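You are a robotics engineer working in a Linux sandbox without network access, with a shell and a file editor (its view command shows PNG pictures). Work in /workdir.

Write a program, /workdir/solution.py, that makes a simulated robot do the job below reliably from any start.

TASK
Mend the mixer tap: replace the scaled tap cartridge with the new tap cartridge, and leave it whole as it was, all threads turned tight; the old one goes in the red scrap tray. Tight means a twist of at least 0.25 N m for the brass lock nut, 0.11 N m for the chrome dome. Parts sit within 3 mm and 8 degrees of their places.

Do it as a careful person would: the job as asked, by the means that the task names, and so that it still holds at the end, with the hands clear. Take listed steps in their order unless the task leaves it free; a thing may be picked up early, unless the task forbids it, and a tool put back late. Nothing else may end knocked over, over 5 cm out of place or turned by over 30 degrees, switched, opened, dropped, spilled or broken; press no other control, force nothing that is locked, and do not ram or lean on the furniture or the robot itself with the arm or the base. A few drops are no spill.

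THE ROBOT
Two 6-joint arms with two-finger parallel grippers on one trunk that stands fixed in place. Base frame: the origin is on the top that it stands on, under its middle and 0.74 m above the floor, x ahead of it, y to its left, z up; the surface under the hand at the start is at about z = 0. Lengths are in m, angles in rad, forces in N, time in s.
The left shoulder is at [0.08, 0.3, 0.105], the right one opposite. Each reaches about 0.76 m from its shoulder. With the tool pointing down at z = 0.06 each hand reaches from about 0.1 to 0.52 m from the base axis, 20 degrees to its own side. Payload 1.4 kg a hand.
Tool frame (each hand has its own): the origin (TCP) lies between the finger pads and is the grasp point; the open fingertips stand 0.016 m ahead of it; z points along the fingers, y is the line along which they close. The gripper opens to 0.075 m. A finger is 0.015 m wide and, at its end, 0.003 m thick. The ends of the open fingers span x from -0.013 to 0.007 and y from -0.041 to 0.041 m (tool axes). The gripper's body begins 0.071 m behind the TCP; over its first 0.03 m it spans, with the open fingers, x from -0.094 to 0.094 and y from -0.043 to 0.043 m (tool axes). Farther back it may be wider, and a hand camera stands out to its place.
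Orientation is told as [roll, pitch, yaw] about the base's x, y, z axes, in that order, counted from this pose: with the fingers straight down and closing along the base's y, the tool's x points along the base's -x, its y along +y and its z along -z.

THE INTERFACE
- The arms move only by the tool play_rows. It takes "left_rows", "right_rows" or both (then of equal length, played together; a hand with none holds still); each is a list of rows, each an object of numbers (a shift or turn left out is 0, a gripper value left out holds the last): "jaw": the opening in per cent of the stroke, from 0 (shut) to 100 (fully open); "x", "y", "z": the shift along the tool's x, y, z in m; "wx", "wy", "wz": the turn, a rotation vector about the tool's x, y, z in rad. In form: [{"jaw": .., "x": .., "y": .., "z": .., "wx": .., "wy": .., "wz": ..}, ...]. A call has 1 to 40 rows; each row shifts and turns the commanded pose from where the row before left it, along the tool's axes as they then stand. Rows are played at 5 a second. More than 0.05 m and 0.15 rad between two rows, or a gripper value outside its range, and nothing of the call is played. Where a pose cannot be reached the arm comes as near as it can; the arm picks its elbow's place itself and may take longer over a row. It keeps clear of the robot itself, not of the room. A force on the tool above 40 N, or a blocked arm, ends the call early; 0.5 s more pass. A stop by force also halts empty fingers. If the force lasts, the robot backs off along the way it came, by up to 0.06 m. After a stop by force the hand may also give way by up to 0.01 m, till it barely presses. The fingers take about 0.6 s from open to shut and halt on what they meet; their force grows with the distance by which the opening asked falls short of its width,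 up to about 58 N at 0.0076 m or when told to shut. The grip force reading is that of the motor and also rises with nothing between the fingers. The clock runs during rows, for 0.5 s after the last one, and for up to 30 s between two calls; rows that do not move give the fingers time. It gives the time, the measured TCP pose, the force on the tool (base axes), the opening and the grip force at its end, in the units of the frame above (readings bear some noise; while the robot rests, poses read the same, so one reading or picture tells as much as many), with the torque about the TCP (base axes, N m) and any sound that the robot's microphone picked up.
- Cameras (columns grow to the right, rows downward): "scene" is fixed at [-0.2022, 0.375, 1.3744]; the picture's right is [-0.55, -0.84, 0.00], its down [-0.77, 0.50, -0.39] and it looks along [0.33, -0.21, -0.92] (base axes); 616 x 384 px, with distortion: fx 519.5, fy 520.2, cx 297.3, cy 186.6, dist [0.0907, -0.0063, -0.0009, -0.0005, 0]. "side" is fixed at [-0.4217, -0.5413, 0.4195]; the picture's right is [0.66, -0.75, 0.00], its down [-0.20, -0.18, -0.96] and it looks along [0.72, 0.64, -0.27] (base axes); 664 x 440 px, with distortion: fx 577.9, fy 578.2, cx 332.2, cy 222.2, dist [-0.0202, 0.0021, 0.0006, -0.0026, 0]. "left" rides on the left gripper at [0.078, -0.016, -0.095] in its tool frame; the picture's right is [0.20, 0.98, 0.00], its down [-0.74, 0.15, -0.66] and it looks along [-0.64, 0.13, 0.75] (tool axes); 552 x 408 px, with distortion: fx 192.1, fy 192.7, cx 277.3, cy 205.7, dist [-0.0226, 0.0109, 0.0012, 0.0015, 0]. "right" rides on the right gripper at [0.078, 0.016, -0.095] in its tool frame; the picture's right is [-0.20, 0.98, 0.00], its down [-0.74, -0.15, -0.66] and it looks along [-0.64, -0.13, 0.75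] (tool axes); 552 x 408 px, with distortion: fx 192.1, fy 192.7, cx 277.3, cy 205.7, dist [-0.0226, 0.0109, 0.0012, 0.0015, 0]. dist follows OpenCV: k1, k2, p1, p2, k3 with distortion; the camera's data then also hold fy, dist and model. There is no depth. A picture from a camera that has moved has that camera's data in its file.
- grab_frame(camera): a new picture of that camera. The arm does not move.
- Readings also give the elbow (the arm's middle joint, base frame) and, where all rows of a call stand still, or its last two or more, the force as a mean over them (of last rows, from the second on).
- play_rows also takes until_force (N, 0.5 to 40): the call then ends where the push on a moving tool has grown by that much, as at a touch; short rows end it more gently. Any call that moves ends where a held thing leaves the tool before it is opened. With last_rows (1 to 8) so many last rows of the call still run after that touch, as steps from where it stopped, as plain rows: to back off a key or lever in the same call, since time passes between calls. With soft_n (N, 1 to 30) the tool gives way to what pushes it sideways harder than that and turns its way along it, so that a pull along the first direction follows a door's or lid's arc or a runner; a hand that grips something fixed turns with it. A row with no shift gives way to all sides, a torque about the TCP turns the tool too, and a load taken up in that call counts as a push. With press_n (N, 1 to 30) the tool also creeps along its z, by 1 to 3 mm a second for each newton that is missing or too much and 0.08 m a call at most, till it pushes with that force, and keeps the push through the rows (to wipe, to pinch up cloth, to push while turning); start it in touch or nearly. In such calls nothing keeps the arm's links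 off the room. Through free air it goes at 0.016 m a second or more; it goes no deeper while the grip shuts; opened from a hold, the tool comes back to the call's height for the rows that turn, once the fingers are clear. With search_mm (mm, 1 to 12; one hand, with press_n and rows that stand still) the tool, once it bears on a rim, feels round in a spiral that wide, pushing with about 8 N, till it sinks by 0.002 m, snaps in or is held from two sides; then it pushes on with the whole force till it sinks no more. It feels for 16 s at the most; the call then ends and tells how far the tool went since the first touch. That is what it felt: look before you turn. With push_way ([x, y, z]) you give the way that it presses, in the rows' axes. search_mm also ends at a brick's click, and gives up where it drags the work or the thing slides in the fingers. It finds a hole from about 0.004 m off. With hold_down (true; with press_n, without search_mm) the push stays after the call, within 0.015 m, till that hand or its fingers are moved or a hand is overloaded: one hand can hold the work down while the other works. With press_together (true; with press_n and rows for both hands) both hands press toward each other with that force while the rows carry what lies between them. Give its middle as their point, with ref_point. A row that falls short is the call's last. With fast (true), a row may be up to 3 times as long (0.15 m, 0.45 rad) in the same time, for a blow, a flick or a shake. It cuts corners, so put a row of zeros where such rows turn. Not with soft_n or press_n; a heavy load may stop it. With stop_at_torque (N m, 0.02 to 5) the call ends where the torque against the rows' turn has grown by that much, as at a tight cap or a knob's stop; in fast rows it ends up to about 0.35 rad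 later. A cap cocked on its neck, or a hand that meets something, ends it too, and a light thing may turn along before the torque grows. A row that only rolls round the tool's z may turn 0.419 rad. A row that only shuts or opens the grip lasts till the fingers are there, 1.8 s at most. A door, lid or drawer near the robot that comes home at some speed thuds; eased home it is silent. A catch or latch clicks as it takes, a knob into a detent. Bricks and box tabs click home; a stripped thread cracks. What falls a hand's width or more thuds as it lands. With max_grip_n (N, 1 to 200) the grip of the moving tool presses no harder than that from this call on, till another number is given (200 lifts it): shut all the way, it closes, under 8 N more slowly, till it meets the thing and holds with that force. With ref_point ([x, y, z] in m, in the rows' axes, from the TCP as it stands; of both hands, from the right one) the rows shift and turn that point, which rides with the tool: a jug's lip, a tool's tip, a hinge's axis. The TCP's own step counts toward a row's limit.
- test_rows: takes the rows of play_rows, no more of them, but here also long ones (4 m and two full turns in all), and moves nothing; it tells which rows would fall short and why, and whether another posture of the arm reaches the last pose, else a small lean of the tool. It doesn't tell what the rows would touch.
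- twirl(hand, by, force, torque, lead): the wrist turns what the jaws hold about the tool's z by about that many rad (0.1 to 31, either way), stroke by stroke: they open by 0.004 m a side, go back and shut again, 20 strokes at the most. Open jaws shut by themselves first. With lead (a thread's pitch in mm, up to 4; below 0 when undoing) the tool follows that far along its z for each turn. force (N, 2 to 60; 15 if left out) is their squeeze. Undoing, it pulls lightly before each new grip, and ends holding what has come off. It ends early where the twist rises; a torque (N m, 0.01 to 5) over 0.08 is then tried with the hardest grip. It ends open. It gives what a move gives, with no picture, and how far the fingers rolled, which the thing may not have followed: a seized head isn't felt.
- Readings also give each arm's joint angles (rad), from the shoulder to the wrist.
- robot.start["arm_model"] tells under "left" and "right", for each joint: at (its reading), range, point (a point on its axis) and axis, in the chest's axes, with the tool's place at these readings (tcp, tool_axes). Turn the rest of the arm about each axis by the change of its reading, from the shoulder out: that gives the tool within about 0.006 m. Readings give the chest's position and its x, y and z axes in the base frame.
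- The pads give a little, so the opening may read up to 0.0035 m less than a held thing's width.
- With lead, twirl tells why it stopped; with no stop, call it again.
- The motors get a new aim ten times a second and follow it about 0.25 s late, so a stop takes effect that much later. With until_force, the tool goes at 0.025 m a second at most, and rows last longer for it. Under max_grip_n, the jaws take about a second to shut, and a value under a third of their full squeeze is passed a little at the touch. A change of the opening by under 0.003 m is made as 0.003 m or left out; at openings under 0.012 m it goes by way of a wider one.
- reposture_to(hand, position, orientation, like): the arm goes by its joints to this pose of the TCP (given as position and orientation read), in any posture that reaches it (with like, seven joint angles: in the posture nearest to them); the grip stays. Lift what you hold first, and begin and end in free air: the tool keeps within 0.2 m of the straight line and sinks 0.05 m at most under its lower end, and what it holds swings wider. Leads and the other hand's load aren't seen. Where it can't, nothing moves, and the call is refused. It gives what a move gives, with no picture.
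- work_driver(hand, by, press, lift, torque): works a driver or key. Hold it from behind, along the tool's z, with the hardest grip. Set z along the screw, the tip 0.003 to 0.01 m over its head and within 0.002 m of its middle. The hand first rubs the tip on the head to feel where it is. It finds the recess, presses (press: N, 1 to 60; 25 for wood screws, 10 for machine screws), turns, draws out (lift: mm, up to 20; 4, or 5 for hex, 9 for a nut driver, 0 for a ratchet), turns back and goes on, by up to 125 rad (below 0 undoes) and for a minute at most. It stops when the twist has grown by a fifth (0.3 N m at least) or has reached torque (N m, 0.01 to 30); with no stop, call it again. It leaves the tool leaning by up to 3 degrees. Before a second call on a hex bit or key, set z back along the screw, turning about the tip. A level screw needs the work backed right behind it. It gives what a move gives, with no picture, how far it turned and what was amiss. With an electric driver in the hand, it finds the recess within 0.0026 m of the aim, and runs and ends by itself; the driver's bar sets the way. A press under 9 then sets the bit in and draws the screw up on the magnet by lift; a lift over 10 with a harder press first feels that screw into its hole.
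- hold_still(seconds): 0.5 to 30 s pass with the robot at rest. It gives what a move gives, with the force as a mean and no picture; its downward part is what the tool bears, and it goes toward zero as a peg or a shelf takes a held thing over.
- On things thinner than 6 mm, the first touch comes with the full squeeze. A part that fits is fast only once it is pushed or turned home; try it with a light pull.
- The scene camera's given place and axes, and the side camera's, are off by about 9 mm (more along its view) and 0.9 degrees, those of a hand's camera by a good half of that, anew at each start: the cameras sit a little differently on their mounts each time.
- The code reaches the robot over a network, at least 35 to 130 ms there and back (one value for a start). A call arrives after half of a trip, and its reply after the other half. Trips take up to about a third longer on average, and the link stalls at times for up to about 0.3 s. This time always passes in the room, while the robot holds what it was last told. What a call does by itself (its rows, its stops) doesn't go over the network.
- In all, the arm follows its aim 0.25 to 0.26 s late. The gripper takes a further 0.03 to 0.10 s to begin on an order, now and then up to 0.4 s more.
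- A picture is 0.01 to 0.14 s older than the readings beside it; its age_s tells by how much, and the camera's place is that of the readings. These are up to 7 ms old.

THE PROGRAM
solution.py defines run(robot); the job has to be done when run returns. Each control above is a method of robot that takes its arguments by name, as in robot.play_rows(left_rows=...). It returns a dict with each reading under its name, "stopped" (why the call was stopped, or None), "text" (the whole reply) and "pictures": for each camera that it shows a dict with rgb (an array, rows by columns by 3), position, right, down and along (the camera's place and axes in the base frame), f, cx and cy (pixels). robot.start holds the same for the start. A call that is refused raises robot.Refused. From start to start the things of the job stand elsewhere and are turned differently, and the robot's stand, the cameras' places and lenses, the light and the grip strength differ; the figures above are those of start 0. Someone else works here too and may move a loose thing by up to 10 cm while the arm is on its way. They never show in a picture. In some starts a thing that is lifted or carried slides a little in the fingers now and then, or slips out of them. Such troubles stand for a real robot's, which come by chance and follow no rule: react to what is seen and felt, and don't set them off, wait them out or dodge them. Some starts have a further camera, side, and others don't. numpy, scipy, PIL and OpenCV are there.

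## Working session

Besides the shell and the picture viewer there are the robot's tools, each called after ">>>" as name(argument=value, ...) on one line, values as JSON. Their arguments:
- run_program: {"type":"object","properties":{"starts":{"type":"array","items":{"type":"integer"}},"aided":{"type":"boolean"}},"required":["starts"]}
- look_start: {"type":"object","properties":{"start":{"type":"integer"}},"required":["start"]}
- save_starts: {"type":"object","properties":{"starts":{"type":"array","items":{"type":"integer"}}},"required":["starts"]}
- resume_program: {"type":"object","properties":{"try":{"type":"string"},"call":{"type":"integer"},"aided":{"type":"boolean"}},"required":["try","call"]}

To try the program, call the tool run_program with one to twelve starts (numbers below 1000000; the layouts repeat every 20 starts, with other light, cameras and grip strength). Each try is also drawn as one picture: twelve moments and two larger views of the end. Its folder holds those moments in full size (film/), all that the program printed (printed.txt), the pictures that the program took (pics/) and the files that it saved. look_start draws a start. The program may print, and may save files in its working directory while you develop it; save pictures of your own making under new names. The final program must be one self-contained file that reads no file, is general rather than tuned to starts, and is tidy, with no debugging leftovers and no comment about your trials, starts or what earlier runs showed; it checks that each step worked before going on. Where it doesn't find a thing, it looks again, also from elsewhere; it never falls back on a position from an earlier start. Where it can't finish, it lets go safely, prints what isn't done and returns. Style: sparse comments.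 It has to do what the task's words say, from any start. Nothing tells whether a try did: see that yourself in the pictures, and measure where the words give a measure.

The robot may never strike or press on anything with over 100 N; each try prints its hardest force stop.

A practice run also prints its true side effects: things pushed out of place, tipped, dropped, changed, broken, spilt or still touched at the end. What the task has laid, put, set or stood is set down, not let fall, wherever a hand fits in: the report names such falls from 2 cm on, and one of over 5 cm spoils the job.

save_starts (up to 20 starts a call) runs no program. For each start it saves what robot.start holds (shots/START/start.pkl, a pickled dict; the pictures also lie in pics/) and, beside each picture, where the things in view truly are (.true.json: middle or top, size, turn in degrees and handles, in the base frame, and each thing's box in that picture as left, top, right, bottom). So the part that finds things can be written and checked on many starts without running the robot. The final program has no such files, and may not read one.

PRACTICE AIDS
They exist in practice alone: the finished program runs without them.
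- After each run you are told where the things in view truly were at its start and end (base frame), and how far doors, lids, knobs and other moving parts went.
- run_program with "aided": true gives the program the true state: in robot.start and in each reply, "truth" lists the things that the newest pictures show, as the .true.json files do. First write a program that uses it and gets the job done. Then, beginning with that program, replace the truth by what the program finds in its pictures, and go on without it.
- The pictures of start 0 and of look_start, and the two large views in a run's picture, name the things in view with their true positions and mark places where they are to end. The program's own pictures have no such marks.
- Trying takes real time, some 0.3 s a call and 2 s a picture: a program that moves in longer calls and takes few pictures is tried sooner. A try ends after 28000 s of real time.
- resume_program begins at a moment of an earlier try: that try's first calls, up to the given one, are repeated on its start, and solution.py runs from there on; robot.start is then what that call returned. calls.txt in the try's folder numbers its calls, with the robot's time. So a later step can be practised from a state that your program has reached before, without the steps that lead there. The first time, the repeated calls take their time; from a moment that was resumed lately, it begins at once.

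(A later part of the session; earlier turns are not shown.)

```bash
cd /workdir; cat dev/arm.py dev/scene.py
```

```text
from kin import *
import re

STROKE = 0.075
JOINT_MARGIN = 0.025
FRICTION = np.radians([0.2, 0.45, 0.5, 0.4, 0.5, 0.27])
PLAY = np.radians([0.25, 0.3, 0.4, 0.4, 0.25, 0.25])


def upright(p, yaw):
    return pose(turn(Z * yaw) @ DOWN, p)


def yaw_of(T):
    return np.arctan2(-T[0, 1], T[1, 1])


def raised(T, dz):
    return pose(T[:3, :3], T[:3, 3] + Z * dz)


def apart(A, B):
    """The distance between two poses, with height counting less."""
    return np.linalg.norm((A - B)[:3, 3] * [1, 1, 0.4])


def path(start, goals, step, angle=0.135):
    poses = []
    for a, b in zip((start, *goals), goals):
        shift, w = (b - a)[:3, 3], turn_of(b[:3, :3] @ a[:3, :3].T)
        n = int(max(1, np.ceil(np.linalg.norm(shift) / step), np.ceil(np.linalg.norm(w) / angle)))
        poses += [pose(turn(w * t) @ a[:3, :3], a[:3, 3] + shift * t) for t in np.arange(1, n + 1) / n]
    return poses


def rows_through(start, poses):
    steps = [inv(a) @ b for a, b in zip((start, *poses), poses)]
    return [dict(zip(("x", "y", "z", "wx", "wy", "wz"), map(float, np.r_[T[:3, 3], turn_of(T[:3, :3])]))) for T in steps]


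def read_pose(reply, side):
    return pose(Rotation.from_euler("xyz", reply[side + "_orientation"]).as_matrix() @ DOWN, reply[side + "_position"])


class Arm:
    """One arm, addressed in the tap's frame. Every look at the board refines what its readings are off by:
    the state holds joint offsets, joint play, the tap's place in the base frame and a turn of the camera."""

    def __init__(self, robot, reply, side, chain, tap):
        self.robot, self.side, self.chain, self.snapped = robot, side, chain, False
        self.take(reply)
        self.command = self.read.copy()
        self.state = np.r_[np.zeros(12), tap[:2, 3], np.arctan2(tap[1, 0], tap[0, 0]), np.zeros(3)]
        self.cov = np.diag(np.r_[np.radians([0.5, 0.7, 1, 2, 2, 3]), PLAY, 0.015, 0.015, 0.04, [0.004] * 3] ** 2)
        self.looked_at = self.angles
        view = View(robot.start["pictures"][side])
        self.nominal = inv(read_pose(robot.start, side)) @ view.pose
        self.mount_fit, self.mount = fit_mount(view, self.nominal, self.width)
        self.aim, self.slack = self.tool(), np.zeros(6)
        self.lag = np.stack([np.zeros(6), FRICTION], 1)
        self.lag_cov = np.tile(np.diag([0.005, 0.002]) ** 2, (6, 1, 1))

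    def take(self, reply):
        self.reply, self.read = reply, read_pose(reply, self.side)
        self.angles = self.chain.angles(self.read)
        self.width = reply[self.side + "_grip_width"]
        self.force, self.moment = (np.array(reply[f"{self.side}_{name}"]) for name in ("force", "moment"))
        self.snapped |= "snap" in reply["text"]

    def base(self, state=None):
        x = self.state if state is None else state
        return inv(pose(turn(Z * x[14]), (x[12], x[13], 0)))

    def tool(self, state=None):
        x = self.state if state is None else state
        return self.base(x) @ self.chain.tool(self.angles + x[:6] + x[6:12])

    def camera(self, state=None):
        x = self.state if state is None else state
        return self.tool(x) @ pose(turn(x[15:18])) @ self.mount

    def angles_for(self, goal):
        return self.chain.angles(inv(self.base()) @ goal) - self.state[:6] - self.state[6:12]

    def tool_at(self, q):
        return self.base() @ self.chain.tool(q + self.state[:6] + self.state[6:12])

    def margins(self, T):
        return self.chain.margins(self.angles_for(T) + self.lag[:, 0])

    def foot(self):
        return put(self.base(), self.chain.foot)

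    def lean_axis(self, T):
        return unit((T[:3, 3] - self.foot())[[1, 0, 2]] * [1, -1, 0])

    def eased(self, T, most=0.7):
        """The pose, with the fingers leaning outward or inward as far as the arm's stretch needs, if that helps."""
        for lean in sorted(np.arange(-0.2, most, 0.02).round(2), key=abs):
            leaning = pose(turn(self.lean_axis(T) * lean) @ T[:3, :3], T[:3, 3])
            if self.margins(leaning)[1:4].min() > JOINT_MARGIN:
                return leaning
        return T

    def look(self, solids, load=(), span=0.0):
        """A hand picture that carries the camera's true pose, and a mask of what the hand hides."""
        view = View(self.robot.grab_frame(camera=self.side)["pictures"][self.side])
        if span:
            self.mount_fit, self.mount = ranked([(self.mount_fit, self.mount), fit_mount(view, self.nominal, self.width)])[0]
        view.hidden = shade(view, hand_solids(self.width), self.mount)
        hidden = np.maximum(view.hidden, shade(view, load, self.mount, 4))
        kept = np.ones(18)
        kept[6:12] = 0.8 * np.exp(-np.linalg.norm(self.angles - self.looked_at))
        centre, cov = self.state * kept, self.cov * np.outer(kept, kept)
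        cov[6:12, 6:12] += np.diag(PLAY ** 2 * (1 - kept[6:12] ** 2))
        first, reaches = centre, (6, 3, 2)
        if span:
            coarse = inv(board_shift(view, self.camera(centre), hidden, solids, span))

            def misfit(x):
                T = coarse @ self.camera(x) @ pose(p=Z * 0.2)
                return np.r_[(T[:3, 3] - Z * 0.2) / 0.002, turn_of(T[:3, :3]) / 0.04]
            first, reaches = solve(misfit, centre, np.linalg.cholesky(cov), centre, soft=30)[0], (9, 5, 3, 2)
        state, posterior, agree, expected = fit_board(view, self.camera, first, centre, cov, hidden, solids, reaches)
        view.board = agree if agree >= max(30, 0.55 * expected) and unit(self.camera()[:3, 3])[2] > 0.22 else 0
        self.state, self.cov = (state, posterior) if view.board else (centre, cov)
        self.looked_at, view.pose = self.angles, self.camera()
        return view

    def allowed(self, poses):
        """How many of the poses (40 at most) the robot agrees to pass through, one after the other."""
        commands = [self.chain.tool(self.angles_for(T) + self.lag[:, 0]) for T in poses]
        text = self.robot.test_rows(**{self.side + "_rows": rows_through(self.command, commands)})["text"]
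        short = re.search(r"\(row (\d+)", text)
        return int(short[1]) - 1 if short else len(poses)

    def play(self, rows, **options):
        """Plays the rows; False where they ended early or fell short."""
        for i in range(0, len(rows), 40):
            self.take(self.robot.play_rows(**{self.side + "_rows": rows[i:i + 40]}, **options))
            if self.reply["stopped"] or "out of reach" in self.reply["text"]:
                self.regain()
                return False
        return True

    def regain(self):
        """After a call that ended early the commanded pose is unknown: name one outright."""
        T = self.chain.tool(self.angles + self.lag[:, 0])
        angles = Rotation.from_matrix(T[:3, :3] @ DOWN).as_euler("xyz")
        try:
            self.take(self.robot.reposture_to(hand=self.side, position=T[:3, 3].tolist(), orientation=angles.tolist(),
                                              like=list(self.reply[self.side + "_joint angles"])))
        except self.robot.Refused:
            T = self.read
        self.command, self.aim, self.slack = T, self.tool(), np.zeros(6)

    def move(self, *goals, step=0.015, touching=False):
        """Straight moves through the goals. Each joint is led by what its friction and sag take from it."""
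        start = self.aim if touching else self.tool()
        joints = np.array([self.angles_for(T) for T in (start, *path(start, goals, step))])
        if np.isnan(joints).any():
            return False
        commands = []
        for last, q in zip(joints, joints[1:]):
            self.slack = np.clip(self.slack + (q - last) / 0.0015, -1, 1)
            q = q + self.lag[:, 0] + self.lag[:, 1] * self.slack
            commands.append(self.chain.tool(np.clip(q, self.chain.low + 0.005, self.chain.high - 0.005)))
        rows = rows_through(self.command, path(self.command, commands, 0.045, 0.148))
        self.command, self.aim, before = commands[-1], goals[-1], self.angles
        done = self.play(rows)
        if done and not touching:
            self.learn(np.linalg.norm(self.angles - before))
        return done

    def learn(self, travel):
        h = np.stack([np.ones(6), self.slack], 1)
        P = self.lag_cov + np.diag([0.0012 ** 2 + (0.004 * travel) ** 2, 0.0003 ** 2])
        Ph = np.einsum("jab,jb->ja", P, h)
        gain = Ph / (np.sum(h * Ph, 1) + 0.0015 ** 2)[:, None]
        surprise = self.chain.angles(self.command) - self.angles - np.sum(h * self.lag, 1)
        self.lag = np.clip(self.lag + gain * np.clip(surprise, -0.02, 0.02)[:, None], [-0.04, 0.001], [0.04, 0.02])
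        self.lag_cov = P - gain[:, :, None] * Ph[:, None]

    def settle(self, goal, within=0.0005, tries=5):
        """Comes to rest at the goal. Where something is in the way, that isn't taken for the joints' lag."""
        lag = self.lag
        for _ in range(tries):
            off = inv(goal) @ self.tool()
            if apart(goal, self.tool()) < within and np.linalg.norm(turn_of(off[:3, :3])) < 20 * within or not self.move(goal):
                return
        if apart(goal, self.tool()) > within + 0.0012:
            self.lag = lag

    def open(self, width=STROKE):
        if abs(min(width, STROKE) - self.width) > 0.003:
            self.play([{"jaw": float(min(100, 100 * width / STROKE))}], max_grip_n=200)

    def grip(self, force):
        self.play([{"jaw": 0}, {}], max_grip_n=force)
from arm import *

CELL = 0.004
FLOOR = np.stack(np.meshgrid(np.arange(-0.45, 0.75, CELL), np.arange(-0.7, 0.7, CELL), [0.0], indexing="ij"), -1)[:, :, 0]
TRAY = block((-0.06, 0.06), (-0.05, 0.05), (0, 0.028))
LEAFLET = np.vstack([block((-0.097, 0.097), (-0.21, 0.21), [0]), block([-0.057], (-0.21, 0.21), [0.265])])


def cell_of(P):
    i = np.round((np.asarray(P)[..., :2] - FLOOR[0, 0, :2]) / CELL).astype(int)
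    return tuple(np.moveaxis(np.clip(i, 0, np.array(FLOOR.shape[:2]) - 1), -1, 0))


def level(x, y, yaw=0.0, z=0.0):
    return pose(turn(Z * yaw), (x, y, z))


def heading(T):
    return np.arctan2(T[1, 0], T[0, 0])


def hues(rgb):
    """Warmth, greenness and brightness; the first two stay the same in shadow."""
    r, g, b = np.moveaxis(np.log(rgb + 8), -1, 0)
    return np.stack([r - b, g - (r + b) / 2, (r + g + b) / 3], -1)


def commonest(values):
    near = np.abs(values[:, 0] - np.quantile(values[:, 0], 0.25)) < 0.1
    return np.median(values[near], 0)


def is_table(hue):
    return (np.abs(hue[..., 0]) < 0.12) & (np.abs(hue[..., 1]) < 0.07)


def best_match(layers, weights, yaws, half):
    """The level pose at which the templates weights(x, y) agree best with the layers, and the score."""
    t = np.arange(-half, half + 1e-6, CELL)
    u, v = np.meshgrid(t, t, indexing="ij")
    best = (-np.inf, None)
    for yaw in yaws:
        kernels = weights(u * np.cos(yaw) + v * np.sin(yaw), v * np.cos(yaw) - u * np.sin(yaw))
        score = sum(cv2.filter2D(np.float32(layer), -1, np.float32(k / k.sum()), borderType=cv2.BORDER_CONSTANT)
                    for layer, k in zip(layers, kernels)) / len(layers)
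        if score.max() > best[0]:
            best = (score.max(), level(*FLOOR.reshape(-1, 3)[score.argmax(), :2], yaw))
    return best


def blobs(mask):
    count, labels = cv2.connectedComponents(np.uint8(mask))
    return sorted((labels == i for i in range(1, count)), key=np.count_nonzero, reverse=True)


def coarse_pixels(view):
    return np.stack(np.meshgrid(*(np.arange(0, n, 3) for n in view.size)), -1)


def best_cover(view, gain, corners, places, yaws):
    """The level pose at which a convex body covers most gain on the coarse pixels, with that gain and its area."""
    def covered(x):
        hull = cv2.convexHull(np.int32(np.clip(view.pixels(put(level(*x), corners)), -2000, 2000) * 16 / 3))
        return gain[cv2.fillConvexPoly(np.zeros(gain.shape, np.uint8), hull, 1, shift=4) > 0]

    def best(tries):
        return max(tries, key=lambda x: covered(x).sum())
    tries = [best(places * [1, 1, 0] + Z * yaw) for yaw in yaws]
    for size in np.repeat([0.03, 0.015, 0.007, 0.003], 3):
        tries = [best(x + block(*[(0, -size, size)] * 3) * [1, 1, 5]) for x in tries]
    x = best(tries)
    return covered(x).sum(), covered(x).size, level(*x)


def find_tray(view, hidden, on_table):
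    """The red tray's pose, or None where less than about half of it shows."""
    hue, P = hues(view.smooth[::3, ::3]), view.on_level(coarse_pixels(view), 0.015)
    red = (hue[..., 1] < -0.12) & (hue[..., 0] > 0.15) & on_table(P)
    for blob in blobs(red)[:1]:
        gain = np.where(red, 1, hidden[::3, ::3] - 1)
        cover, area, T = best_cover(view, gain, TRAY, np.median(P[blob], 0)[None], np.arange(6) * np.pi / 6)
        if cover > 0.35 * area and view.inside(view.pixels(T[:3, 3]), 15):
            return T


class Survey:
    """A fixed camera's picture laid flat on the table, in the base frame."""

    def __init__(self, view, robot_solids):
        self.view, uv = view, view.pixels(FLOOR + Z * 0.005)
        self.hidden = shade(view, robot_solids, view.pose, 1)
        self.seen = view.inside(uv) & (view.sample(uv, self.hidden) < 0.5)
        middle = self.seen & (np.abs(FLOOR[..., 0] - 0.15) < 0.15) & (np.abs(FLOOR[..., 1]) < 0.3)
        self.image = hues(view.smooth)
        self.image -= commonest(view.sample(uv[middle], self.image))
        self.hue = view.sample(uv, self.image)
        table = cv2.morphologyEx(np.uint8(is_table(self.hue) & view.inside(uv)), cv2.MORPH_OPEN, np.ones((4, 4)))
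        self.table = np.any([b for b in blobs(table) if b.sum() > 150] or [table], 0)
        self.top = cv2.fillConvexPoly(np.zeros_like(table), cv2.convexHull(cv2.findNonZero(np.uint8(self.table))), 1) > 0

    def tap(self):
        def weights(x, y):
            outer, inner = np.maximum(np.abs(x) - 0.07, np.abs(y) - 0.08), np.maximum(np.abs(x), np.abs(y)) - 0.055
            return (outer < -0.002) & (inner > 0.002), np.abs(outer - 0.008) < 0.005, np.abs(inner + 0.008) < 0.005
        wood = np.clip((self.hue[..., 0] - 0.5) / 0.25, 0, 1) * (self.hue[..., 1] > -0.05) * self.top
        score, T = best_match((wood, 1 - wood, 1 - wood), weights, np.radians(np.arange(0, 180, 5)), 0.124)
        if score < 0.8:
            return None
        spout = block(np.arange(0.055, 0.1, 0.004), (-0.006, 0, 0.006), [0.045])

        def metal(T):
            hue = self.view.sample(self.view.pixels(put(T, spout)), self.image)
            return np.mean((hue[:, 0] > 0.15) & (hue[:, 0] < 0.65) & (hue[:, 2] > -0.6))
        T = max(T, T @ level(0, 0, np.pi), key=metal)
        x = np.array([*T[:2, 3], heading(T)])
        x = fit_board(self.view, lambda x: inv(level(*x)) @ self.view.pose, x, x, np.diag([0.004, 0.004, 0.06]) ** 2,
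                      self.hidden, tap_solids(), (3, 2))[0]
        return level(*x)

    def cartridge(self):
        blue = np.clip(-self.hue[..., 0] - 0.04, 0, 0.3)
        white = np.clip(self.hue[..., 0] - 0.1, 0, 0.2) * (self.hue[..., 2] > -0.1)
        core, wide = (lambda a: cv2.blur(a, (11, 11))), (lambda a: cv2.blur(a, (21, 21)))
        around = (wide(np.float32(self.table)) * 441 - core(np.float32(self.table)) * 121) / 320
        score = np.sqrt(np.maximum(core(blue) * core(white), 0)) * np.clip(around - 0.3, 0, 0.4) * self.top
        if score.max() > 0.002:
            p = FLOOR.reshape(-1, 3)[score.argmax()] + Z * 0.005
            return level(*self.view.on_level(self.view.pixels(p), 0.03)[:2])

    def leaflet(self):
        """The standing leaflet's pose: the one whose outline covers most paper and least table."""
        view, hue = self.view, self.image[::3, ::3]
        paper = cv2.morphologyEx(np.uint8((np.abs(hue[..., 0] - 0.4) < 0.15) & (hue[..., 2] > 0)), cv2.MORPH_CLOSE, np.ones((5, 5)))
        over_table = self.top[cell_of(view.on_level(coarse_pixels(view), 0))]
        gain = np.select([self.hidden[::3, ::3] > 0, is_table(hue), over_table], [0, -2, paper * 1.0], 0.4 * paper - 0.2)
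        places = FLOOR[::10, ::10][(self.top & ~self.table)[::10, ::10]]
        cover, _, T = best_cover(view, gain, LEAFLET, places, np.arange(16) * np.pi / 8)
        return T if cover > 200 else None
```

```bash
cd /workdir; cat dev/parts.py dev/room.py
```

```text
from scene import *
from scipy.spatial import ConvexHull
from functools import lru_cache


class Solid:
    """A convex body, given by its corners."""

    def __init__(self, corners):
        self.corners = corners
        self.planes = np.unique(np.round(ConvexHull(corners).equations, 6), axis=0)

    def gap(self, P):
        return np.max(P @ self.planes[:, :3].T + self.planes[:, 3], -1)

    def hides(self, P, eye):
        """For each point, whether the straight line to the eye cuts through the body."""
        depth = -(P @ self.planes[:, :3].T + self.planes[:, 3] + 0.0003)
        slope = (eye - P) @ self.planes[:, :3].T + 1e-12
        return np.where(slope < 0, depth / slope, 0).max(1, initial=0) < np.where(slope > 0, depth / slope, 1).min(1, initial=1)


def skin(solids, spacing=0.012):
    """Points spread over the surfaces of convex bodies."""
    points = [np.vstack(solids)]
    for corners in solids:
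        for a, b, c in corners[ConvexHull(corners).simplices]:
            n = int(2 * np.max(np.linalg.norm([a - b, b - c, c - a], axis=1)) / spacing) + 1
            w = np.array([(i, j, n - i - j) for i in range(n + 1) for j in range(n + 1 - i)]) / n
            points.append((w @ [a, b, c])[np.argsort(w.min(1) > 0, kind="stable")])
    points = np.vstack(points)
    return points[np.unique(np.round(points / spacing), axis=0, return_index=True)[1]]


class Shape:
    """A turned part with its foot at z = 0: walls (r, z, r, z), the circles that show as edges (r, z, or r, z, x, y)
    and square bars. rests holds the ways it can lie on a level, each as a turn and the headings worth telling apart."""

    def __init__(self, walls, circles, rests, bars=()):
        self.walls, self.circles, self.bars = walls, circles, bars
        self.solids = [np.vstack([ring(r0, z0, 16), ring(r1, z1, 16)]) for r0, z0, r1, z1 in walls] + [block(*b) for b in bars]
        self.bodies, self.skin = [Solid(P) for P in self.solids], np.vstack(self.solids + [skin(self.solids, 0.01)])
        self.radius, self.height, self.middle = walls[0][0], self.skin[:, 2].max(), Z * walls[0][3] / 2
        self.headings = rests[0][1]
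        self.rests = [turn(Z * yaw) @ R for R, yaws in rests for yaw in yaws]

    def laid(self, R, p):
        """The pose, turned by R, in which its middle is over p and its lowest point is level with p."""
        return pose(R, p - np.r_[(R @ self.middle)[:2], np.min(self.skin @ R[2])])

    def nudged(self, T, shift, w):
        """The pose, shifted and turned about the part's middle."""
        middle = put(T, self.middle)
        return pose(turn(w), middle + shift) @ pose(p=-middle) @ T

    def outline(self, eye):
        """The edges that show from a point in the part's frame."""
        outline, blank = Outline(), np.zeros(3)
        for r, z, *centre in self.circles:
            out = ring(1, 0, max(10, int(r * 1700)))
            outline.add(out * r + [*(centre or (0, 0)), z], np.cross(Z, out), out, blank)
        for r0, z0, r1, z1 in self.walls:
            if r0 == r1 and np.hypot(*eye[:2]) > 1.5 * r0:
                for s in (-1, 1):
                    out = turn(Z * (np.arctan2(eye[1], eye[0]) + s * np.arccos(r0 / np.hypot(*eye[:2]))))[:, 0]
                    outline.line(out * r0 + Z * z0, out * r0 + Z * z1, out, blank, int((z1 - z0) / 0.004))
        for bar in self.bars:
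            corners = block(*bar)
            for i, j in ((i, i | bit) for i in range(8) for bit in (1, 2, 4) if not i & bit):
                a, b = corners[i], corners[j]
                count = int(np.clip(np.linalg.norm(b - a) / 0.0025, 3, 14))
                outline.line(a, b, unit(a + b - 2 * corners.mean(0)), blank, count)
        return outline.only(~np.any([body.hides(outline.P, eye) for body in self.bodies], 0))


ALL_ROUND = np.arange(24) * np.pi / 12
UPRIGHT, SIDEWAYS, INVERTED = (turn(X * a) for a in (0, np.pi / 2, np.pi))
RING_RESTS = [(UPRIGHT, [0]), (INVERTED, [0]), (SIDEWAYS, ALL_ROUND)]
LEVER = Shape([(0.021, 0, 0.021, 0.0235), (0.021, 0.0235, 0.018, 0.027)],
              [(0.0212, 0), (0.0212, 0.0235), (0.018, 0.0273), (0.0026, 0.0273, 0.01, -0.004), (0.0026, 0.0273, 0.01, 0.004)],
              [(R, ALL_ROUND) for R in (UPRIGHT, INVERTED, turn(Y * 0.155) @ SIDEWAYS, turn(Y * 0.155) @ SIDEWAYS.T)],
              [((0.018, 0.0775), (-0.0088, 0.0088), (0.018, 0.025))])
DOME = Shape([(0.027, 0, 0.027, 0.030), (0.027, 0.030, 0.023, 0.034)],
             [(0.0272, 0), (0.0245, 0), (0.0273, 0.030), (0.0233, 0.034), (0.0128, 0.034)], RING_RESTS)
NUT = Shape([(0.0236, 0, 0.0236, 0.0236)], [(0.0236, 0), (0.0195, 0), (0.0236, 0.0234), (0.0124, 0.0236)], RING_RESTS)
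CARTRIDGE = Shape([(0.0175, 0, 0.0175, 0.0358), (0.0122, 0.0358, 0.0122, 0.0457)],
                  [(0.0175, 0.0002), (0.0175, 0.0358), (0.0122, 0.0358), (0.0122, 0.0457)],
                  [(UPRIGHT, ALL_ROUND[:6:2]), (SIDEWAYS, ALL_ROUND)], [((-0.004, 0.004), (-0.004, 0.004), (0.0457, 0.064))])


@lru_cache(8)
def grain(view, blur):
    """The edges' direction (as a doubled angle) and sureness at each pixel; zero where the picture is hidden."""
    image = np.sqrt(view.smooth + 4)
    gx, gy = (cv2.Sobel(image, cv2.CV_32F, *d) / 8 for d in ((1, 0), (0, 1)))
    field = np.stack([np.sum(gx * gx - gy * gy, 2), np.sum(2 * gx * gy, 2)], -1)
    field *= ((1 - view.hidden) * (1 - view.blank) / (np.sum(gx * gx + gy * gy, 2) + 0.2 ** 2))[..., None]
    return cv2.GaussianBlur(field, (0, 0), blur) if blur else field


def agreement(shape, view, field, T, shifts):
    """How well the picture's edges follow the shape at T, moved by each of the shifts."""
    camera = inv(T) @ view.pose
    outline = shape.outline(camera[:3, 3])
    n = outline.seen(view, camera)[1]
    uv = view.pixels(put(T, outline.P) + shifts[:, None])
    doubled = np.stack([n[:, 0] ** 2 - n[:, 1] ** 2, 2 * n[:, 0] * n[:, 1]], 1)
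    return np.mean(np.sum(view.sample(uv, field) * doubled, 2) * view.inside(uv), 1)


def fit_part(shape, view, pose_of, x, centre, spread, reaches=(3, 2, 1.5)):
    """Fits a state x, with the part at pose_of(x), to the picture's edges."""
    for reach in reaches:
        camera = inv(pose_of(x)) @ view.pose
        outline = shape.outline(camera[:3, 3])
        uv, n = outline.seen(view, camera)
        offset, ok = view.edges(uv, n, outline.tint, reach, 4)
        ok &= view.sample(uv, view.hidden) < 0.5
        P, target, n = outline.P[ok], (uv + n * offset[:, None])[ok], n[ok]

        def residual(x):
            return np.sum((view.pixels(put(pose_of(x), P)) - target) * n, 1) / 0.6
        x = solve(residual, x, np.array(spread), centre, soft=reach * 0.6, rounds=3)[0]
    return x


def search(shape, view, guesses, span, heights=(0.0,), keep=4):
    """The best matches to the picture, as (score, pose), among the guessed poses, each shifted sideways by up to span."""
    pixel = max(np.linalg.norm(guesses[0][:3, 3] - view.pose[:3, 3]) - 0.02, 0.08) / view.f[0]

    def shifted(T, blur, reach, step):
        shifts = block(grid(reach, step), grid(reach, step), heights)
        score = agreement(shape, view, grain(view, blur), T, shifts)
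        return score.max(), pose(p=shifts[score.argmax()]) @ T

    def refined(T):
        turns = grid(0.13, 0.043) if shape.bars or abs(T[2, 2]) < 0.9 else [0]
        return ranked(shifted(shape.nudged(T, 0, Z * yaw), 0, min(3 * pixel, span), pixel) for yaw in turns)[0]
    if span > 3 * pixel:
        guesses = [T for _, T in ranked(shifted(T, 1.5, span, 3 * pixel) for T in guesses)[:keep]]
    return ranked(map(refined, guesses))


def consensus(shape, views, guesses):
    """The pose near one of the guesses that suits all the pictures best, with its score. A picture without the board
    in it may be off by some millimetres."""
    slack = block(grid(0.006, 0.0012), grid(0.006, 0.0012), [0])

    def score(T, blur):
        return np.mean([agreement(shape, view, grain(view, blur), T, slack / (6 if view.board > 60 else 1)).max() for view in views])

    def climbed(T):
        for size, blur in ((0.003, 1.5), (0.003, 1.5), (0.002, 0), (0.002, 0), (0.001, 0)):
            best = score(T, blur)
            for x in np.vstack([np.eye(6), -np.eye(6)]) * size * [1, 1, 1, 40, 40, 25]:
                moved = shape.nudged(T, x[:3], x[3:])
                if (new := score(moved, blur)) > best + 0.15 * np.hypot(*x[3:5]):
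                    best, T = new, moved
        return best, T
    return ranked(climbed(T) for _, T in ranked((score(T, 1.5), T) for T in guesses)[:4])[0]
from parts import *
from itertools import islice, takewhile

HINDMOST = -0.05
POST = [drum(0.049, 0, 0.055), drum(0.03, 0, 0.1),
        np.vstack([ring(0.028, 0.07, 16) - X * 0.003, ring(0.028, 0.57, 16) - X * 0.179])]


def ball(centre, radius):
    return centre + radius * unit(block(*[(-1, 0, 1)] * 3))


def arm_solids(chain, tool):
    """An arm with its hand and its foot plate, in the base frame."""
    joints = np.vstack([chain.foot * [1, 1, 0], chain.joints(chain.angles(tool)), put(tool, [-0.045, 0, -0.1])])
    return ([np.vstack([ball(a, 0.045), ball(b, 0.045)]) for a, b in zip(joints, joints[1:])] + [foot_plate(chain)]
            + [put(tool, P) for P in hand_solids(STROKE) + [block((0, 0.096), (-0.025, 0.025), (-0.13, -0.08))]])


def foot_plate(chain):
    return block((-0.045, 0.045), (-0.105, 0.105), (0, 0.012)) + chain.foot * [1, 1, 0] * [0.75, 1, 1]


@lru_cache(None)
def hand_skin(millimetres, side):
    camera = block((0.065, 0.097), (0.002, 0.03), (-0.115, -0.08)) * [1, 1 if side == "right" else -1, 1]
    return skin(hand_solids(millimetres / 1000)[:2] + [
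        block((-0.096, 0.007), (-0.065, 0.065), (-0.1, -0.058)), camera, block((0, 0.07), (-0.01, 0.01), (-0.135, -0.11)),
        drum(0.035, -0.2, -0.1) - X * 0.045])


class Thing:
    """Something in the room, with its pose in the tap's frame (None while that is unknown or it is in the hand)."""

    def __init__(self, name, solids, place=None):
        self.name, self.solids, self.pose = name, solids, place
        self.bodies = [Solid(P) for P in solids]
        self.low, self.high = np.vstack(solids).min(0) - 0.07, np.vstack(solids).max(0) + 0.07

    def gap(self, P):
        P = put(inv(self.pose), P)
        P = P[np.all((P > self.low) & (P < self.high), 1)]
        return min(body.gap(P).min(initial=1) for body in self.bodies)

    def placed(self):
        return [] if self.pose is None else [put(self.pose, P) for P in self.solids]


class Planner:
    """Finds poses and ways that keep the hand, its load and the arm clear of the things and of the robot."""

    def __init__(self, arm, idle_solids, things):
        self.arm, self.things, self.barred, self.dice = arm, things, [], np.random.default_rng(0)
        self.robot = [Thing("post", POST, np.eye(4)), Thing("idle arm", idle_solids, np.eye(4))]
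        self.foot = Thing("foot", [drum(0.061, 0, 0.14) + arm.chain.foot * [1, 1, 0], foot_plate(arm.chain)], np.eye(4))

    def clearance(self, T, width=STROKE, load=np.zeros((0, 3)), close=()):
        """The least gap to anything. The fingers' ends and the load are allowed close to the things in close."""
        arm, q = self.arm, self.arm.angles_for(T)
        if arm.margins(T).min() < JOINT_MARGIN or arm.chain.tool(q)[0, 3] < HINDMOST:
            return -1.0
        hand = hand_skin(5 * round(min(width, STROKE) * 200), arm.side)
        rear, hand = put(T, hand[hand[:, 2] < -0.04]), np.vstack([hand, load])
        joints = arm.chain.joints(q)
        links = np.vstack([np.linspace(a, b, 9) for a, b in zip(joints, joints[1:])])
        read = put(arm.chain.tool(q), hand)
        gaps = [0.03, self.foot.gap(read)] + [min(thing.gap(read), thing.gap(links) - 0.045) for thing in self.robot]
        gaps += [np.linalg.norm(T[:3, 3] - p) - 0.02 for p in self.barred]
        hand, links = put(T, hand), put(arm.base(), links[3:])
        return min(gaps + [min(thing.gap(rear) - 0.002 if thing in close else thing.gap(hand), thing.gap(links) - 0.045)
                           for thing in self.things if thing.pose is not None])

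    def column(self, T, low=0.0, high=0.0, **how):
        """The least clearance on a vertical line through T, from low to high above it."""
        gaps = [self.clearance(T, **how)]
        for dz in {low, high / 2, high} - {0}:
            if min(gaps) > -0.005:
                gaps.append(self.clearance(self.arm.eased(raised(T, dz), 0.2), **how))
        return min(gaps)

    def roomy(self, options, pose_of=lambda T: T, least=0.003, **how):
        """The options that have room, those with most room and least way to them first."""
        merits = []
        for option in options:
            T = pose_of(option)
            if (gap := self.column(T, **{"width": getattr(option, "opening", STROKE), **how})) > least:
                way = np.abs(self.arm.angles_for(T) - self.arm.angles).sum()
                merits.append((min(gap, 0.015) + 0.03 * min(self.arm.margins(T).min(), 0.25) - 0.001 * way, option))
        return [option for _, option in ranked(merits)]

    def in_sight(self, T, p, but=()):
        """Whether nothing stands between the point and the camera of a hand at T."""
        ends = np.array([p, put(T, self.arm.mount[:3, 3])])
        things = [(thing, thing.pose) for thing in self.things if thing.pose is not None and thing not in but]
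        for thing, place in things + [(thing, self.arm.base()) for thing in self.robot + [self.foot]]:
            near, eye = put(inv(place), ends)
            if any(body.hides(near[None], eye)[0] for body in thing.bodies):
                return False
        return True

    def between(self, a, b):
        count = int(np.abs((b - a) / (0.05, 0.05, 0.05, 0.1, 0.1, 0.12)).max())
        return np.linspace(a, b, count + 2)[1:]

    def detour(self, a, b, free):
        """Joint angles that lead from a to b, found by growing a tree from each end; None if they don't meet."""
        def grow(tree, q):
            trail = min(tree, key=lambda trail: np.abs((trail[-1] - q) * (3, 3, 3, 2, 2, 1)).sum())
            for step in self.between(trail[-1], q):
                if not free(self.arm.tool_at(step)):
                    return trail, False
                trail = trail + [step]
                tree.append(trail)
            return trail, True

        trees = [[[a]], [[b]]]
        for n in range(250):
            q = a + (b - a) * self.dice.uniform(0, 1, 6) + self.dice.normal(0, (0.35, 0.25, 0.3, 0.25, 0.2, 0.7))
            trail = grow(trees[n % 2], q)[0]
            other, met = grow(trees[1 - n % 2], trail[-1])
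            if met:
                stops, way = (trail + other[::-1])[::1 - 2 * (n % 2)], [a]
                while stops:
                    last = next((i for i in range(len(stops) - 1, 0, -3)
                                 if all(free(self.arm.tool_at(q)) for q in self.between(way[-1], stops[i]))), 0)
                    way, stops = way + list(self.between(way[-1], stops[last])), stops[last + 1:]
                return way[1:]

    def ways(self, goal, height, **how):
        """Free ways to the goal: up, across and down, then detours."""
        arm, start = self.arm, self.arm.eased(self.arm.tool())
        ends = [(T[:3, 3], max(self.clearance(T, **how), -0.01) - 0.003) for T in (start, goal)]

        def free(T):
            return self.clearance(T, **how) > min(spare, *(gap + 0.25 * np.linalg.norm(T[:3, 3] - p) for p, gap in ends))

        def climb(T):
            return [T, *takewhile(free, map(arm.eased, path(T, [raised(T, max(0, height + extra - T[2, 3]))], 0.02)))]

        for spare, extra, direct in ([(0.012, 0.02 * n, True) for n in range(6)] + [(0.012, 0.02, False), (0.012, 0.06, False)]
                                     + [(0.005, 0.03 * n, True) for n in range(4)] + [(0.005, 0.02, False), (0.005, 0.06, False)]):
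            up, down = climb(start), climb(goal)[::-1]
            a, b = arm.angles_for(up[-1]), arm.angles_for(down[0])
            across = self.between(a, b) if direct else self.detour(a, b, free)
            if across is not None and all(free(arm.tool_at(q)) for q in across[1:]):
                yield up[1:] + [arm.tool_at(q) for q in across] + down[1:]

    def route(self, goal, height, onward=(), **how):
        """A free way that the robot agrees to, and to the poses onward from its end; None if there is none."""
        for way in islice(self.ways(goal, height, **how), 8):
            samples = way[::-1][::1 + len(way) // 36][::-1]
            allowed = self.arm.allowed([*samples, *onward])
            if allowed == len(samples) + len(onward):
                return way
            if allowed >= len(samples) - 1:
                return None
```

```bash
cd /workdir; cat dev/bench.py
```

```text
from room import *
from typing import NamedTuple


class Stuck(Exception):
    """The job can't go on."""


class Setback(Exception):
    """The step has to be taken again."""


class Grasp(NamedTuple):
    """The pads' middle meets the part at height and out from its axis, and lies ahead of the TCP. Flat faces line up
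    with the pads. The open fingers have play, and their tips keep above clear."""
    height: float
    ahead: float
    width: float
    flat: bool = False
    out: float = 0.0
    yaw: float = 0.0
    lean: float = 0.0
    roll: float = 0.0
    play: float = 0.026
    clear: float = 0.0

    def at(self, T, floor=0.0):
        p, s = put(T, self.point), np.sin(self.lean)
        tips = (0.016 - self.ahead) * np.cos(self.lean) + 0.006 * abs(s) - 0.003 * s + abs(self.roll) * self.opening / 2
        p[2] = max(p[2], max(floor, self.clear) + 0.0015 + tips)
        return (upright(p, heading(T) + self.yaw) @ pose(turn(X * self.roll) @ turn(Y * self.lean))
                @ pose(p=(0.001 if self.flat else 0.003, 0, -self.ahead)))

    def turned(self, *degrees):
        return [self._replace(yaw=yaw) for yaw in np.radians(degrees)]

    @property
    def point(self):
        return X * self.out + Z * self.height

    @property
    def opening(self):
        return self.width + self.play


def tilt_of(T):
    return np.arccos(np.clip(T[2, 2], -1, 1))


class Part(Thing):
    """seat: its foot's height in the tap; entry and rest: the heights where it first meets the tap and where it comes
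    to lie. fitting: groups of grasps that serve at the tap; standing and lying: those that take it from the table,
    the usual ones and spare ones."""

    def __init__(self, name, shape, seat, entry, rest, fitting, standing, lying, tint):
        super().__init__(name, shape.solids, level(0, 0, z=seat))
        self.shape, self.seat, self.entry, self.rest, self.tint = shape, seat, entry, rest, tint
        self.fitting, self.standing, self.lying = fitting, standing, lying
        self.fast, self.lost_near, self.grasp, self.hold = True, None, None, None
        self.thread, self.turned, self.missed_at = 0.0, 0.0, []

    def reach(self, grasp, T=None):
        T = self.pose if T is None else T
        return grasp.at(T, put(T, self.shape.skin)[:, 2].min())

    def grasps(self, T):
        """Every way to take it as it lies at T, with the angle between its axis and the hand's; the smallest first."""
        options = [grasp._replace(lean=lean) for grasp in (self.standing if abs(T[2, 2]) > 0.88 else self.lying)[0] for lean in grid(0.88, 0.11)]
        angles = [np.arccos(np.clip(-grasp.at(T)[:3, 2] @ T[:3, 2], -1, 1)) + 0.2 * abs(grasp.lean) * grasp.flat for grasp in options]
        return sorted(zip(angles, options))

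    def tight_grasps(self):
        """Ways to get it out of a tight place."""
        standing = abs(self.pose[2, 2]) > 0.88
        return [grasp._replace(lean=lean, roll=roll, play=0.013, clear=0.0095 * (put(self.pose, grasp.point)[2] > 0.01))
                for grasp in sum(self.standing if standing else self.lying, []) for lean in grid(0.6, 0.3)
                for roll in ([0] if standing or grasp.flat else grid(0.3, 0.3))]

    def middle(self):
        return put(self.pose, self.shape.middle)


def tap_parts():
    chrome, brass = [(-0.6, -0.2, -0.05), (0.25, 0.5, 0.08)], [(-0.3, 0.3, 0.05), (9, 9, 9)]
    scaled, blue = [(-0.1, 0.25, -0.08), (9, 9, 0.16)], [(-9, -9, -9), (-0.52, 9, 9)]

    def round_part(name, shape, heights, wall, tint):
        every, ends = wall.turned(*range(0, 360, 15)), Grasp(shape.height / 2, 0.006, shape.height, True)
        return Part(name, shape, *heights, [every], (every, []), (wall.turned(90, 270), ends.turned(0, 180)), tint)

    def cartridge(name, tint):
        stem, body = Grasp(0.057, 0.0085, 0.008, True).turned(0, 90, 180, 270), Grasp(0.023, 0.006, 0.0365)
        return Part(name, CARTRIDGE, 0.056, 0.080, 0.066, [stem], (stem + body.turned(*range(0, 360, 15)), []),
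                    (body.turned(90, 270), Grasp(0.058, 0.009, 0.0095).turned(90, 270)), tint)
    hub, faces, handle = Grasp(0.012, 0.005, 0.042), Grasp(0.0135, 0.012, 0.027, True), Grasp(0.0215, 0.009, 0.0176, True, 0.045)
    lever = Part("lever", LEVER, 0.103, 0.120, 0.1045, [hub.turned(0, -9, 9, -18, 18), hub.turned(180, 165, 195, 150, 210)],
                 (hub.turned(-18, 0, 18, 150, 165, 195, 210), handle.turned(0, 180)),
                 (faces.turned(0, 180), handle._replace(width=0.007).turned(0, 180)), chrome)
    return [lever, round_part("dome", DOME, (0.068, 0.096, 0.071), Grasp(0.018, 0.006, 0.054), chrome),
            round_part("lock nut", NUT, (0.072, 0.082, 0.076), Grasp(0.012, 0.006, 0.048), brass),
            cartridge("scaled cartridge", scaled), cartridge("new cartridge", blue)]


def tray_solids():
    walls = [block((s * 0.056, s * 0.06), (-0.05, 0.05), (0, 0.028)) for s in (-1, 1)]
    return walls + [block((-0.06, 0.06), (s * 0.046, s * 0.05), (0, 0.028)) for s in (-1, 1)]


class Bench:
    """What is known of the things on the table, in the tap's frame, and how the hand's camera finds them."""

    def __init__(self, robot):
        self.robot, self.held, reply = robot, None, robot.start
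        chains = {side: Chain(reply["arm_model"][side], np.array(reply["chest position"])) for side in ("left", "right")}
        reply, solids, tap = self.first_look(chains)
        side, idle = sorted(chains, key=lambda side: np.linalg.norm(chains[side].foot - tap[:3, 3]))
        self.arm = Arm(robot, reply, side, chains[side], tap)
        self.to_scene = tap
        self.lever, self.dome, self.nut, self.old, self.new = self.parts = tap_parts()
        self.table = Thing("table", [block((-1, 1), (-1, 1), (-0.1, 0))], np.eye(4))
        self.board = Thing("board", [block((-0.07, 0.07), (-0.08, 0.08), (0, 0.008)), block((-0.055, 0.055), (-0.055, 0.055), (0, 0.012))], np.eye(4))
        self.tap = Thing("tap", [drum(0.027, 0.01, 0.068), drum(0.021, 0.068, 0.08), SPOUT], np.eye(4))
        self.tray, self.leaflet = Thing("tray", tray_solids()), Thing("leaflet", [np.vstack([LEAFLET + doubt for doubt in block(*[(-0.005, 0.005)] * 3)])])
        tray = find_tray(self.survey.view, self.survey.hidden, lambda P: self.survey.top[cell_of(P)])
        for thing, place in ((self.tray, tray), (self.new, self.survey.cartridge()), (self.leaflet, self.survey.leaflet())):
            thing.pose = None if place is None else inv(tap) @ place
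        self.new.fast, self.new.lost_near = False, np.zeros(3) if self.new.pose is None else None
        self.plan = Planner(self.arm, solids[idle], self.parts + [self.table, self.board, self.tap, self.tray, self.leaflet])

    def first_look(self, chains):
        """Finds the tap in a fixed camera's picture, if need be with the hands raised and drawn aside."""
        reply = self.robot.start
        for _ in range(3):
            solids = {side: arm_solids(chains[side], read_pose(reply, side)) for side in chains}
            for name in sorted({"scene", "side"} & set(self.robot.start["pictures"])):
                shown = reply if reply is self.robot.start else self.robot.grab_frame(camera=name)
                self.survey = Survey(View(shown["pictures"][name]), solids["left"] + solids["right"])
                if (tap := self.survey.tap()) is not None:
                    return reply, solids, tap
            reply = self.robot.play_rows(left_rows=[{"y": 0.02, "z": -0.005}] * 2, right_rows=[{"y": -0.02, "z": -0.005}] * 2)
        raise Stuck("the tap isn't in sight")

    def on_table(self, P):
        return self.survey.top[cell_of(put(self.to_scene, P))]

    def floor_at(self, p):
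        for z in (0.012, 0.008):
            if self.board.gap(np.array([[p[0], p[1], z - 0.001]])) < 0:
                return z
        return 0.004 * (self.tray.pose is not None and np.all(np.abs(put(inv(self.tray.pose), p)[:2]) < (0.06, 0.05)))

    def at_tap(self):
        return [self.tap] + [part for part in self.parts if part.pose is not None and np.hypot(*part.middle()[:2]) < 0.025]

    def top(self, things=None):
        return max(P[:, 2].max() for thing in things or self.at_tap() for P in thing.placed())

    def solids(self, *but):
        robot = [P for thing in self.plan.robot + [self.plan.foot] for P in thing.solids]
        things = [P for thing in self.parts + [self.tap, self.tray, self.leaflet] if thing not in but for P in thing.placed()]
        return things + [put(self.arm.base(), P) for P in robot]

    def load(self):
        return put(self.held.hold, self.held.shape.skin) if self.held else np.zeros((0, 3))

    def lose(self, part, near):
        """Till it is found, a part that went missing over the tap is taken to be perched on top of it."""
        part.pose, part.lost_near = None, near
        if np.hypot(*near[:2]) < 0.06 and near[2] > 0.06:
            part.pose = level(0, 0, z=self.top())

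    def check_grip(self):
        if self.held and self.arm.width < 0.003:
            part, self.held = self.held, None
            self.lose(part, self.arm.tool()[:3, 3])
            raise Setback(f"the {part.name} slipped out of the fingers")

    def move(self, *goals, **how):
        done = self.arm.move(*map(self.arm.eased, goals), **how)
        self.check_grip()
        return done

    def settle(self, goal, within):
        self.arm.settle(self.arm.eased(goal), within)
        self.check_grip()

    def travel(self, goal, hover=0.0, height=0.0):
        """Moves by a free way to the goal, or to hover above it; False where there is none."""
        above = self.arm.eased(raised(goal, hover))
        height = max(height, 0.07 + np.linalg.norm(self.load()[:, 1:], axis=1).max(initial=0.016))
        for _ in range(3):
            way = self.plan.route(above, height, [goal] if hover else [], width=self.arm.width, load=self.load())
            if way is None:
                break
            if self.move(*way, step=0.012 if self.held else 0.025):
                return True
            ahead = way[np.argmin([apart(T, self.arm.tool()) for T in way]):]
            self.plan.barred += [T[:3, 3] for T in ahead if apart(T, self.arm.tool()) > 0.02][:1]
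        return False

    def look(self, span=0.0):
        load = [put(self.held.hold, P) for P in self.held.solids] if self.held else []
        return self.arm.look(self.solids(), load, span)

    def face(self, p, but=(), suits=lambda direction: True):
        """Moves the camera to where it sees the point well, from a direction that suits; gives that, or None."""
        arm, tries = self.arm, 0
        height = max(0.105 + 0.04 * bool(self.held), p[2] + 0.08)
        for back, aside in ((0.1, 0), (0.1, 0.5), (0.06, 0), (0.15, 0), (0.1, 1), (0.16, 0.7), (0.22, 0.8)):
            poses = [(direction, arm.eased(upright(p * [1, 1, 0] - turn(Z * direction)[:, 0] * back + Z * height, direction + s)
                                           @ pose(p=-arm.mount[:3, 3] * [1, 1, 0]), 0.5))
                     for direction in filter(suits, ALL_ROUND) for s in {-aside, aside}]
            poses = [pair for pair in poses if self.plan.in_sight(pair[1], p, [*but, self.board, self.table])]
            for direction, T in self.plan.roomy(poses, lambda pair: pair[1], least=0.01)[:2]:
                if self.travel(T, height=height):
                    return direction
                if (tries := tries + 1) == 4:
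                    return None

    def walk_round(self, p, but, count):
        """Faces the point from up to count different sides, one after the other."""
        sides = []
        for gap in (1.1, 0.5):
            while len(sides) < count:
                side = self.face(p, but, lambda direction: all(abs(wrap(direction - side)) > gap for side in sides))
                if side is None:
                    break
                sides.append(side)
                yield side

    def find_tap(self):
        """Learns from several sides where the tap truly is, and what the arm's readings are off by."""
        seen = 0
        for _ in self.walk_round(Z * 0.1, self.at_tap(), 7):
            seen += bool(self.look(0.012 if seen else 0.04).board)
            if seen == 3:
                return
        if seen < 2:
            raise Stuck("the tap can't be made out from close by")

    def blank_known(self, view, *but):
        """Hides from the search the things that are known, the board's edges and what lies beyond the table."""
        beyond = ~np.any([self.on_table(view.on_level(coarse_pixels(view), z)) for z in (0, 0.04)], 0)
        view.hidden = np.max([view.hidden, shade(view, self.solids(self.tray, *but), view.pose, 2)], 0)
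        view.blank = cv2.resize(np.float32(beyond), view.size, interpolation=cv2.INTER_NEAREST) * (self.tap not in but)
        cv2.polylines(view.blank, np.int32(np.round(view.pixels(board_outline().P))).reshape(8, -1, 2), False, 1, 3)
        return view

    def lookouts(self, near, *but):
        """Pictures that together show the table, from near a place outward, each with the places that it shows."""
        cells = put(inv(self.to_scene), FLOOR[::10, ::10][(self.survey.top & (FLOOR[..., 0] > HINDMOST))[::10, ::10]])
        cells = np.array([p + Z * (self.floor_at(p) + 0.018) for p in cells if np.linalg.norm(p - self.arm.foot()) < 0.68])
        cells = cells[np.all([Solid(P).gap(cells) > 0.008 for P in self.solids(self.tray, *but)], 0)]
        left = np.ones(len(cells), bool)
        for _ in range(40):
            if not left.any():
                return
            target = min(cells[left], key=lambda p: np.linalg.norm((p - near)[:2]))
            faced = self.face(target, but) is not None
            left &= np.linalg.norm(cells - target, axis=1) > (0.01 if faced else 0.07)
            if faced:
                view = self.blank_known(self.look(), *but)
                uv = view.pixels(cells)
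                shown = view.inside(uv, 12) & (np.linalg.norm((cells - view.pose[:3, 3])[:, :2], axis=1) < 0.27)
                covered = view.sample(uv, cv2.blur(view.hidden, (25, 25)))
                left &= ~shown | (covered > 0.1)
                yield view, cells[shown & (covered < 0.9)]

    def sight(self, part, view, span, turn_spread=0.15):
        """Looks for the part within span of where it was, lying as it did; True if it is there."""
        shape = part.shape
        turns = [0] if span < 0.01 or tilt_of(part.pose) > 0.5 else grid(0.52, 0.26) if shape is CARTRIDGE else shape.headings
        score, T = search(shape, view, [shape.nudged(part.pose, 0, Z * yaw) for yaw in turns], span, (-0.003, 0, 0.003), 2)[0]
        self.score = score  #DEV
        if score < 0.33 or span > 0.01 and not self.tinted_like(part, view, T):
            return False
        sunk = min(0, put(part.pose, shape.skin)[:, 2].min())
        was = np.r_[0, 0, part.pose[2, 3] - sunk - T[2, 3], wrap(heading(part.pose) - heading(T)) * (turn_spread < 0.1)]
        x = fit_part(shape, view, lambda x: shape.nudged(T, x[:3], Z * x[3]), np.zeros(4), was, (0.005, 0.005, 0.0012, turn_spread))
        part.pose = shape.nudged(T, x[:3], Z * x[3])
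        return True

    def tinted_like(self, part, view, T):
        """Whether the part's place in the picture has its colours: the quartiles of warmth, and the greenness."""
        inside = cv2.erode(shade(view, [put(T, P) for P in part.solids], view.pose, 0), np.ones((3, 3))) > view.hidden
        hue = hues(view.smooth[inside])
        if len(hue) < 30:
            return False
        tint = np.r_[np.quantile(hue[:, 0], [0.25, 0.75]), np.median(hue[:, 1])]
        return np.all((part.tint[0] < tint) & (tint < part.tint[1]))

    def study(self, part, guesses, span):
        """Looks from several sides how the part may lie, near one of the guessed ways; gives a score and its pose."""
        shape, views, found, score, T = part.shape, [], [], 0, None
        p = np.mean([put(T, shape.middle) for T in guesses], 0)
        but = [part] + self.at_tap() * int(p[2] > 0.06)
        for _ in self.walk_round(np.minimum(p, [9, 9, 0.1]), but, 3):
            views.append(self.blank_known(self.look(), self.leaflet, *but))
            found += [T for _, T in search(shape, views[-1], guesses, span, keep=12)]
            score, T = consensus(shape, views, found)
            if score < 0.33:
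                break
        return score * (sum(self.tinted_like(part, view, T) for view in views) >= len(views) / 2), T

    def rests(self, part, p):
        """The ways in which the part can lie at a place: level, and near the board's edge also tipped over it."""
        beyond = np.abs(p[:2]) - (0.07, 0.08)
        tipped = turn(0.28 * np.cross(Z, np.r_[np.sign(p[:2]) * (beyond == beyond.max()), 0]))
        return ([part.shape.laid(R, np.r_[p[:2], self.floor_at(p)]) for R in part.shape.rests]
                + [part.shape.laid(tipped @ R, p * [1, 1, 0]) for R in part.shape.rests if abs(beyond.max()) < 0.035])

    def suspects(self, part, view, cells):
        """Where in the picture the part may be, as (score, place), the likeliest first."""
        busy = view.sample(view.pixels(cells), cv2.blur(np.linalg.norm(grain(view, 1.5), axis=2), (41, 41))) > 0.04
        found = ranked(search(part.shape, view, self.rests(part, p), 0.022, keep=3)[0] for p in cells[busy])
        return [(score, put(T, part.shape.middle)) for score, T in found if score > 0.33 and self.tinted_like(part, view, T)]

    def hunt(self, part):
        """Looks for a lost part, on the tap if it fell there and then all over the table. The more has been searched,
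        the weaker a match will do; one that has misled before counts less."""
        found, tried = [(0, None)], []

        def matches():
            if part.pose is not None:
                yield 0, self.study(part, [part.shape.nudged(level(0, 0, yaw, z), 0, w) for w in (np.zeros(3), *ring(0.17, 0, 6))
                                           for z in np.arange(part.seat, part.pose[2, 3] + 0.003, 0.004) for yaw in part.shape.headings], 0.008)
            for n, (view, cells) in enumerate(self.lookouts(part.lost_near, part)):
                for score, p in self.suspects(part, view, cells)[:4]:
                    if all(np.linalg.norm(p - q) > 0.02 or score > s + 0.1 for s, q in tried):
                        tried.append((score, p))
                        yield n, self.study(part, self.rests(part, p), 0.022)
                yield n + 1, (0, None)
        self.arm.open()
        for searched, (score, T) in matches():
            if score:
                misled = score < 0.52 and any(apart(T, wrong) < 0.015 for wrong in part.missed_at)
                found = ranked(found + [(score - 0.07 * misled, T)])
            if found[0][0] > max(0.44, 0.55 - 0.02 * searched):
                break
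        if found[0][0] < 0.35:
            raise Stuck(f"the {part.name} is nowhere to be seen")
        part.pose, part.lost_near = found[0][1], None

    def locate(self, part):
        if part.lost_near is None:
            self.arm.open()
            if self.face(np.minimum(part.middle(), [9, 9, 0.1]), [part] + self.at_tap() * (part in self.at_tap())) is not None:
                if self.sight(part, self.look(), 0.008 if part in self.at_tap() else 0.025):
                    return
            self.lose(part, part.middle())
        self.hunt(part)

    def find_rib(self, part):
        """Turns the standing cartridge's pose so that its x points to the rib, which shows only from the side."""
        for quarter in (0, 1, 2, 3):
            along = heading(part.pose) + quarter * np.pi / 2
            if self.face(part.middle(), [part], lambda direction: abs(np.sin(direction - along)) < 0.14 * (1 + quarter // 2)) is None:
                continue
            view = self.look()
            if not self.sight(part, view, 0.012):
                return False
            sides = [T for T in (part.pose @ level(0, 0, yaw) for yaw in ALL_ROUND[::6]) if abs(np.sin(heading(T) - along)) > 0.7]
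            warmth, shares = hues(view.smooth)[..., 0], []
            for T in sides:
                body, rib, beyond = (np.median(view.sample(view.pixels(put(T, block([r], [0], np.linspace(0.006, 0.026, 8)))), warmth))
                                     for r in (0.014, 0.0192, 0.025))
                shares.append((beyond - rib) / max(beyond - body, 0.1))
            self.shares = shares  #DEV
            if max(shares) > 0.66 and min(shares) < 0.42:
                part.pose = sides[np.argmax(shares)]
                return True
        return False

    def sight_tray(self, view):
        load = [put(self.arm.tool() @ self.held.hold, P) for P in self.held.solids]
        return find_tray(view, np.maximum(view.hidden, shade(view, self.solids(self.tray) + load, view.pose)), self.on_table)

    def check_hold(self):
        """Measures how the part lies between the pads now; True if that is still square enough to fit it."""
        view, part, tool = self.look(), self.held, self.arm.tool()

        def hold(x):
            return pose(turn(Y * x[2]), (x[0], 0, x[1] + part.grasp.ahead)) @ pose(p=-Z * part.grasp.ahead) @ part.hold @ level(0, 0, x[3])
        shifts, tries = block(grid(0.008, 0.001), [0], grid(0.012, 0.001)), []
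        for pitch in grid(0.56, 0.07):
            score = agreement(part.shape, view, grain(view, 0.5), tool @ hold([0, 0, pitch, 0]), shifts @ tool[:3, :3].T)
            score -= 4 * np.linalg.norm(shifts, axis=1) + 0.2 * abs(pitch)
            tries.append((score.max(), np.r_[shifts[score.argmax(), ::2], pitch, 0]))
        score, x = ranked(tries)[0]
        self.score = score  #DEV
        if score > 0.2:
            part.hold = hold(fit_part(part.shape, view, lambda x: tool @ hold(x), x, x, (0.002, 0.001, 0.02, 0.05 if part is self.lever else 1e-4)))
        return score > 0.2 and part.hold[2, 2] < -np.cos(0.11) and abs(self.arm.width - part.grasp.width) < 0.004
```

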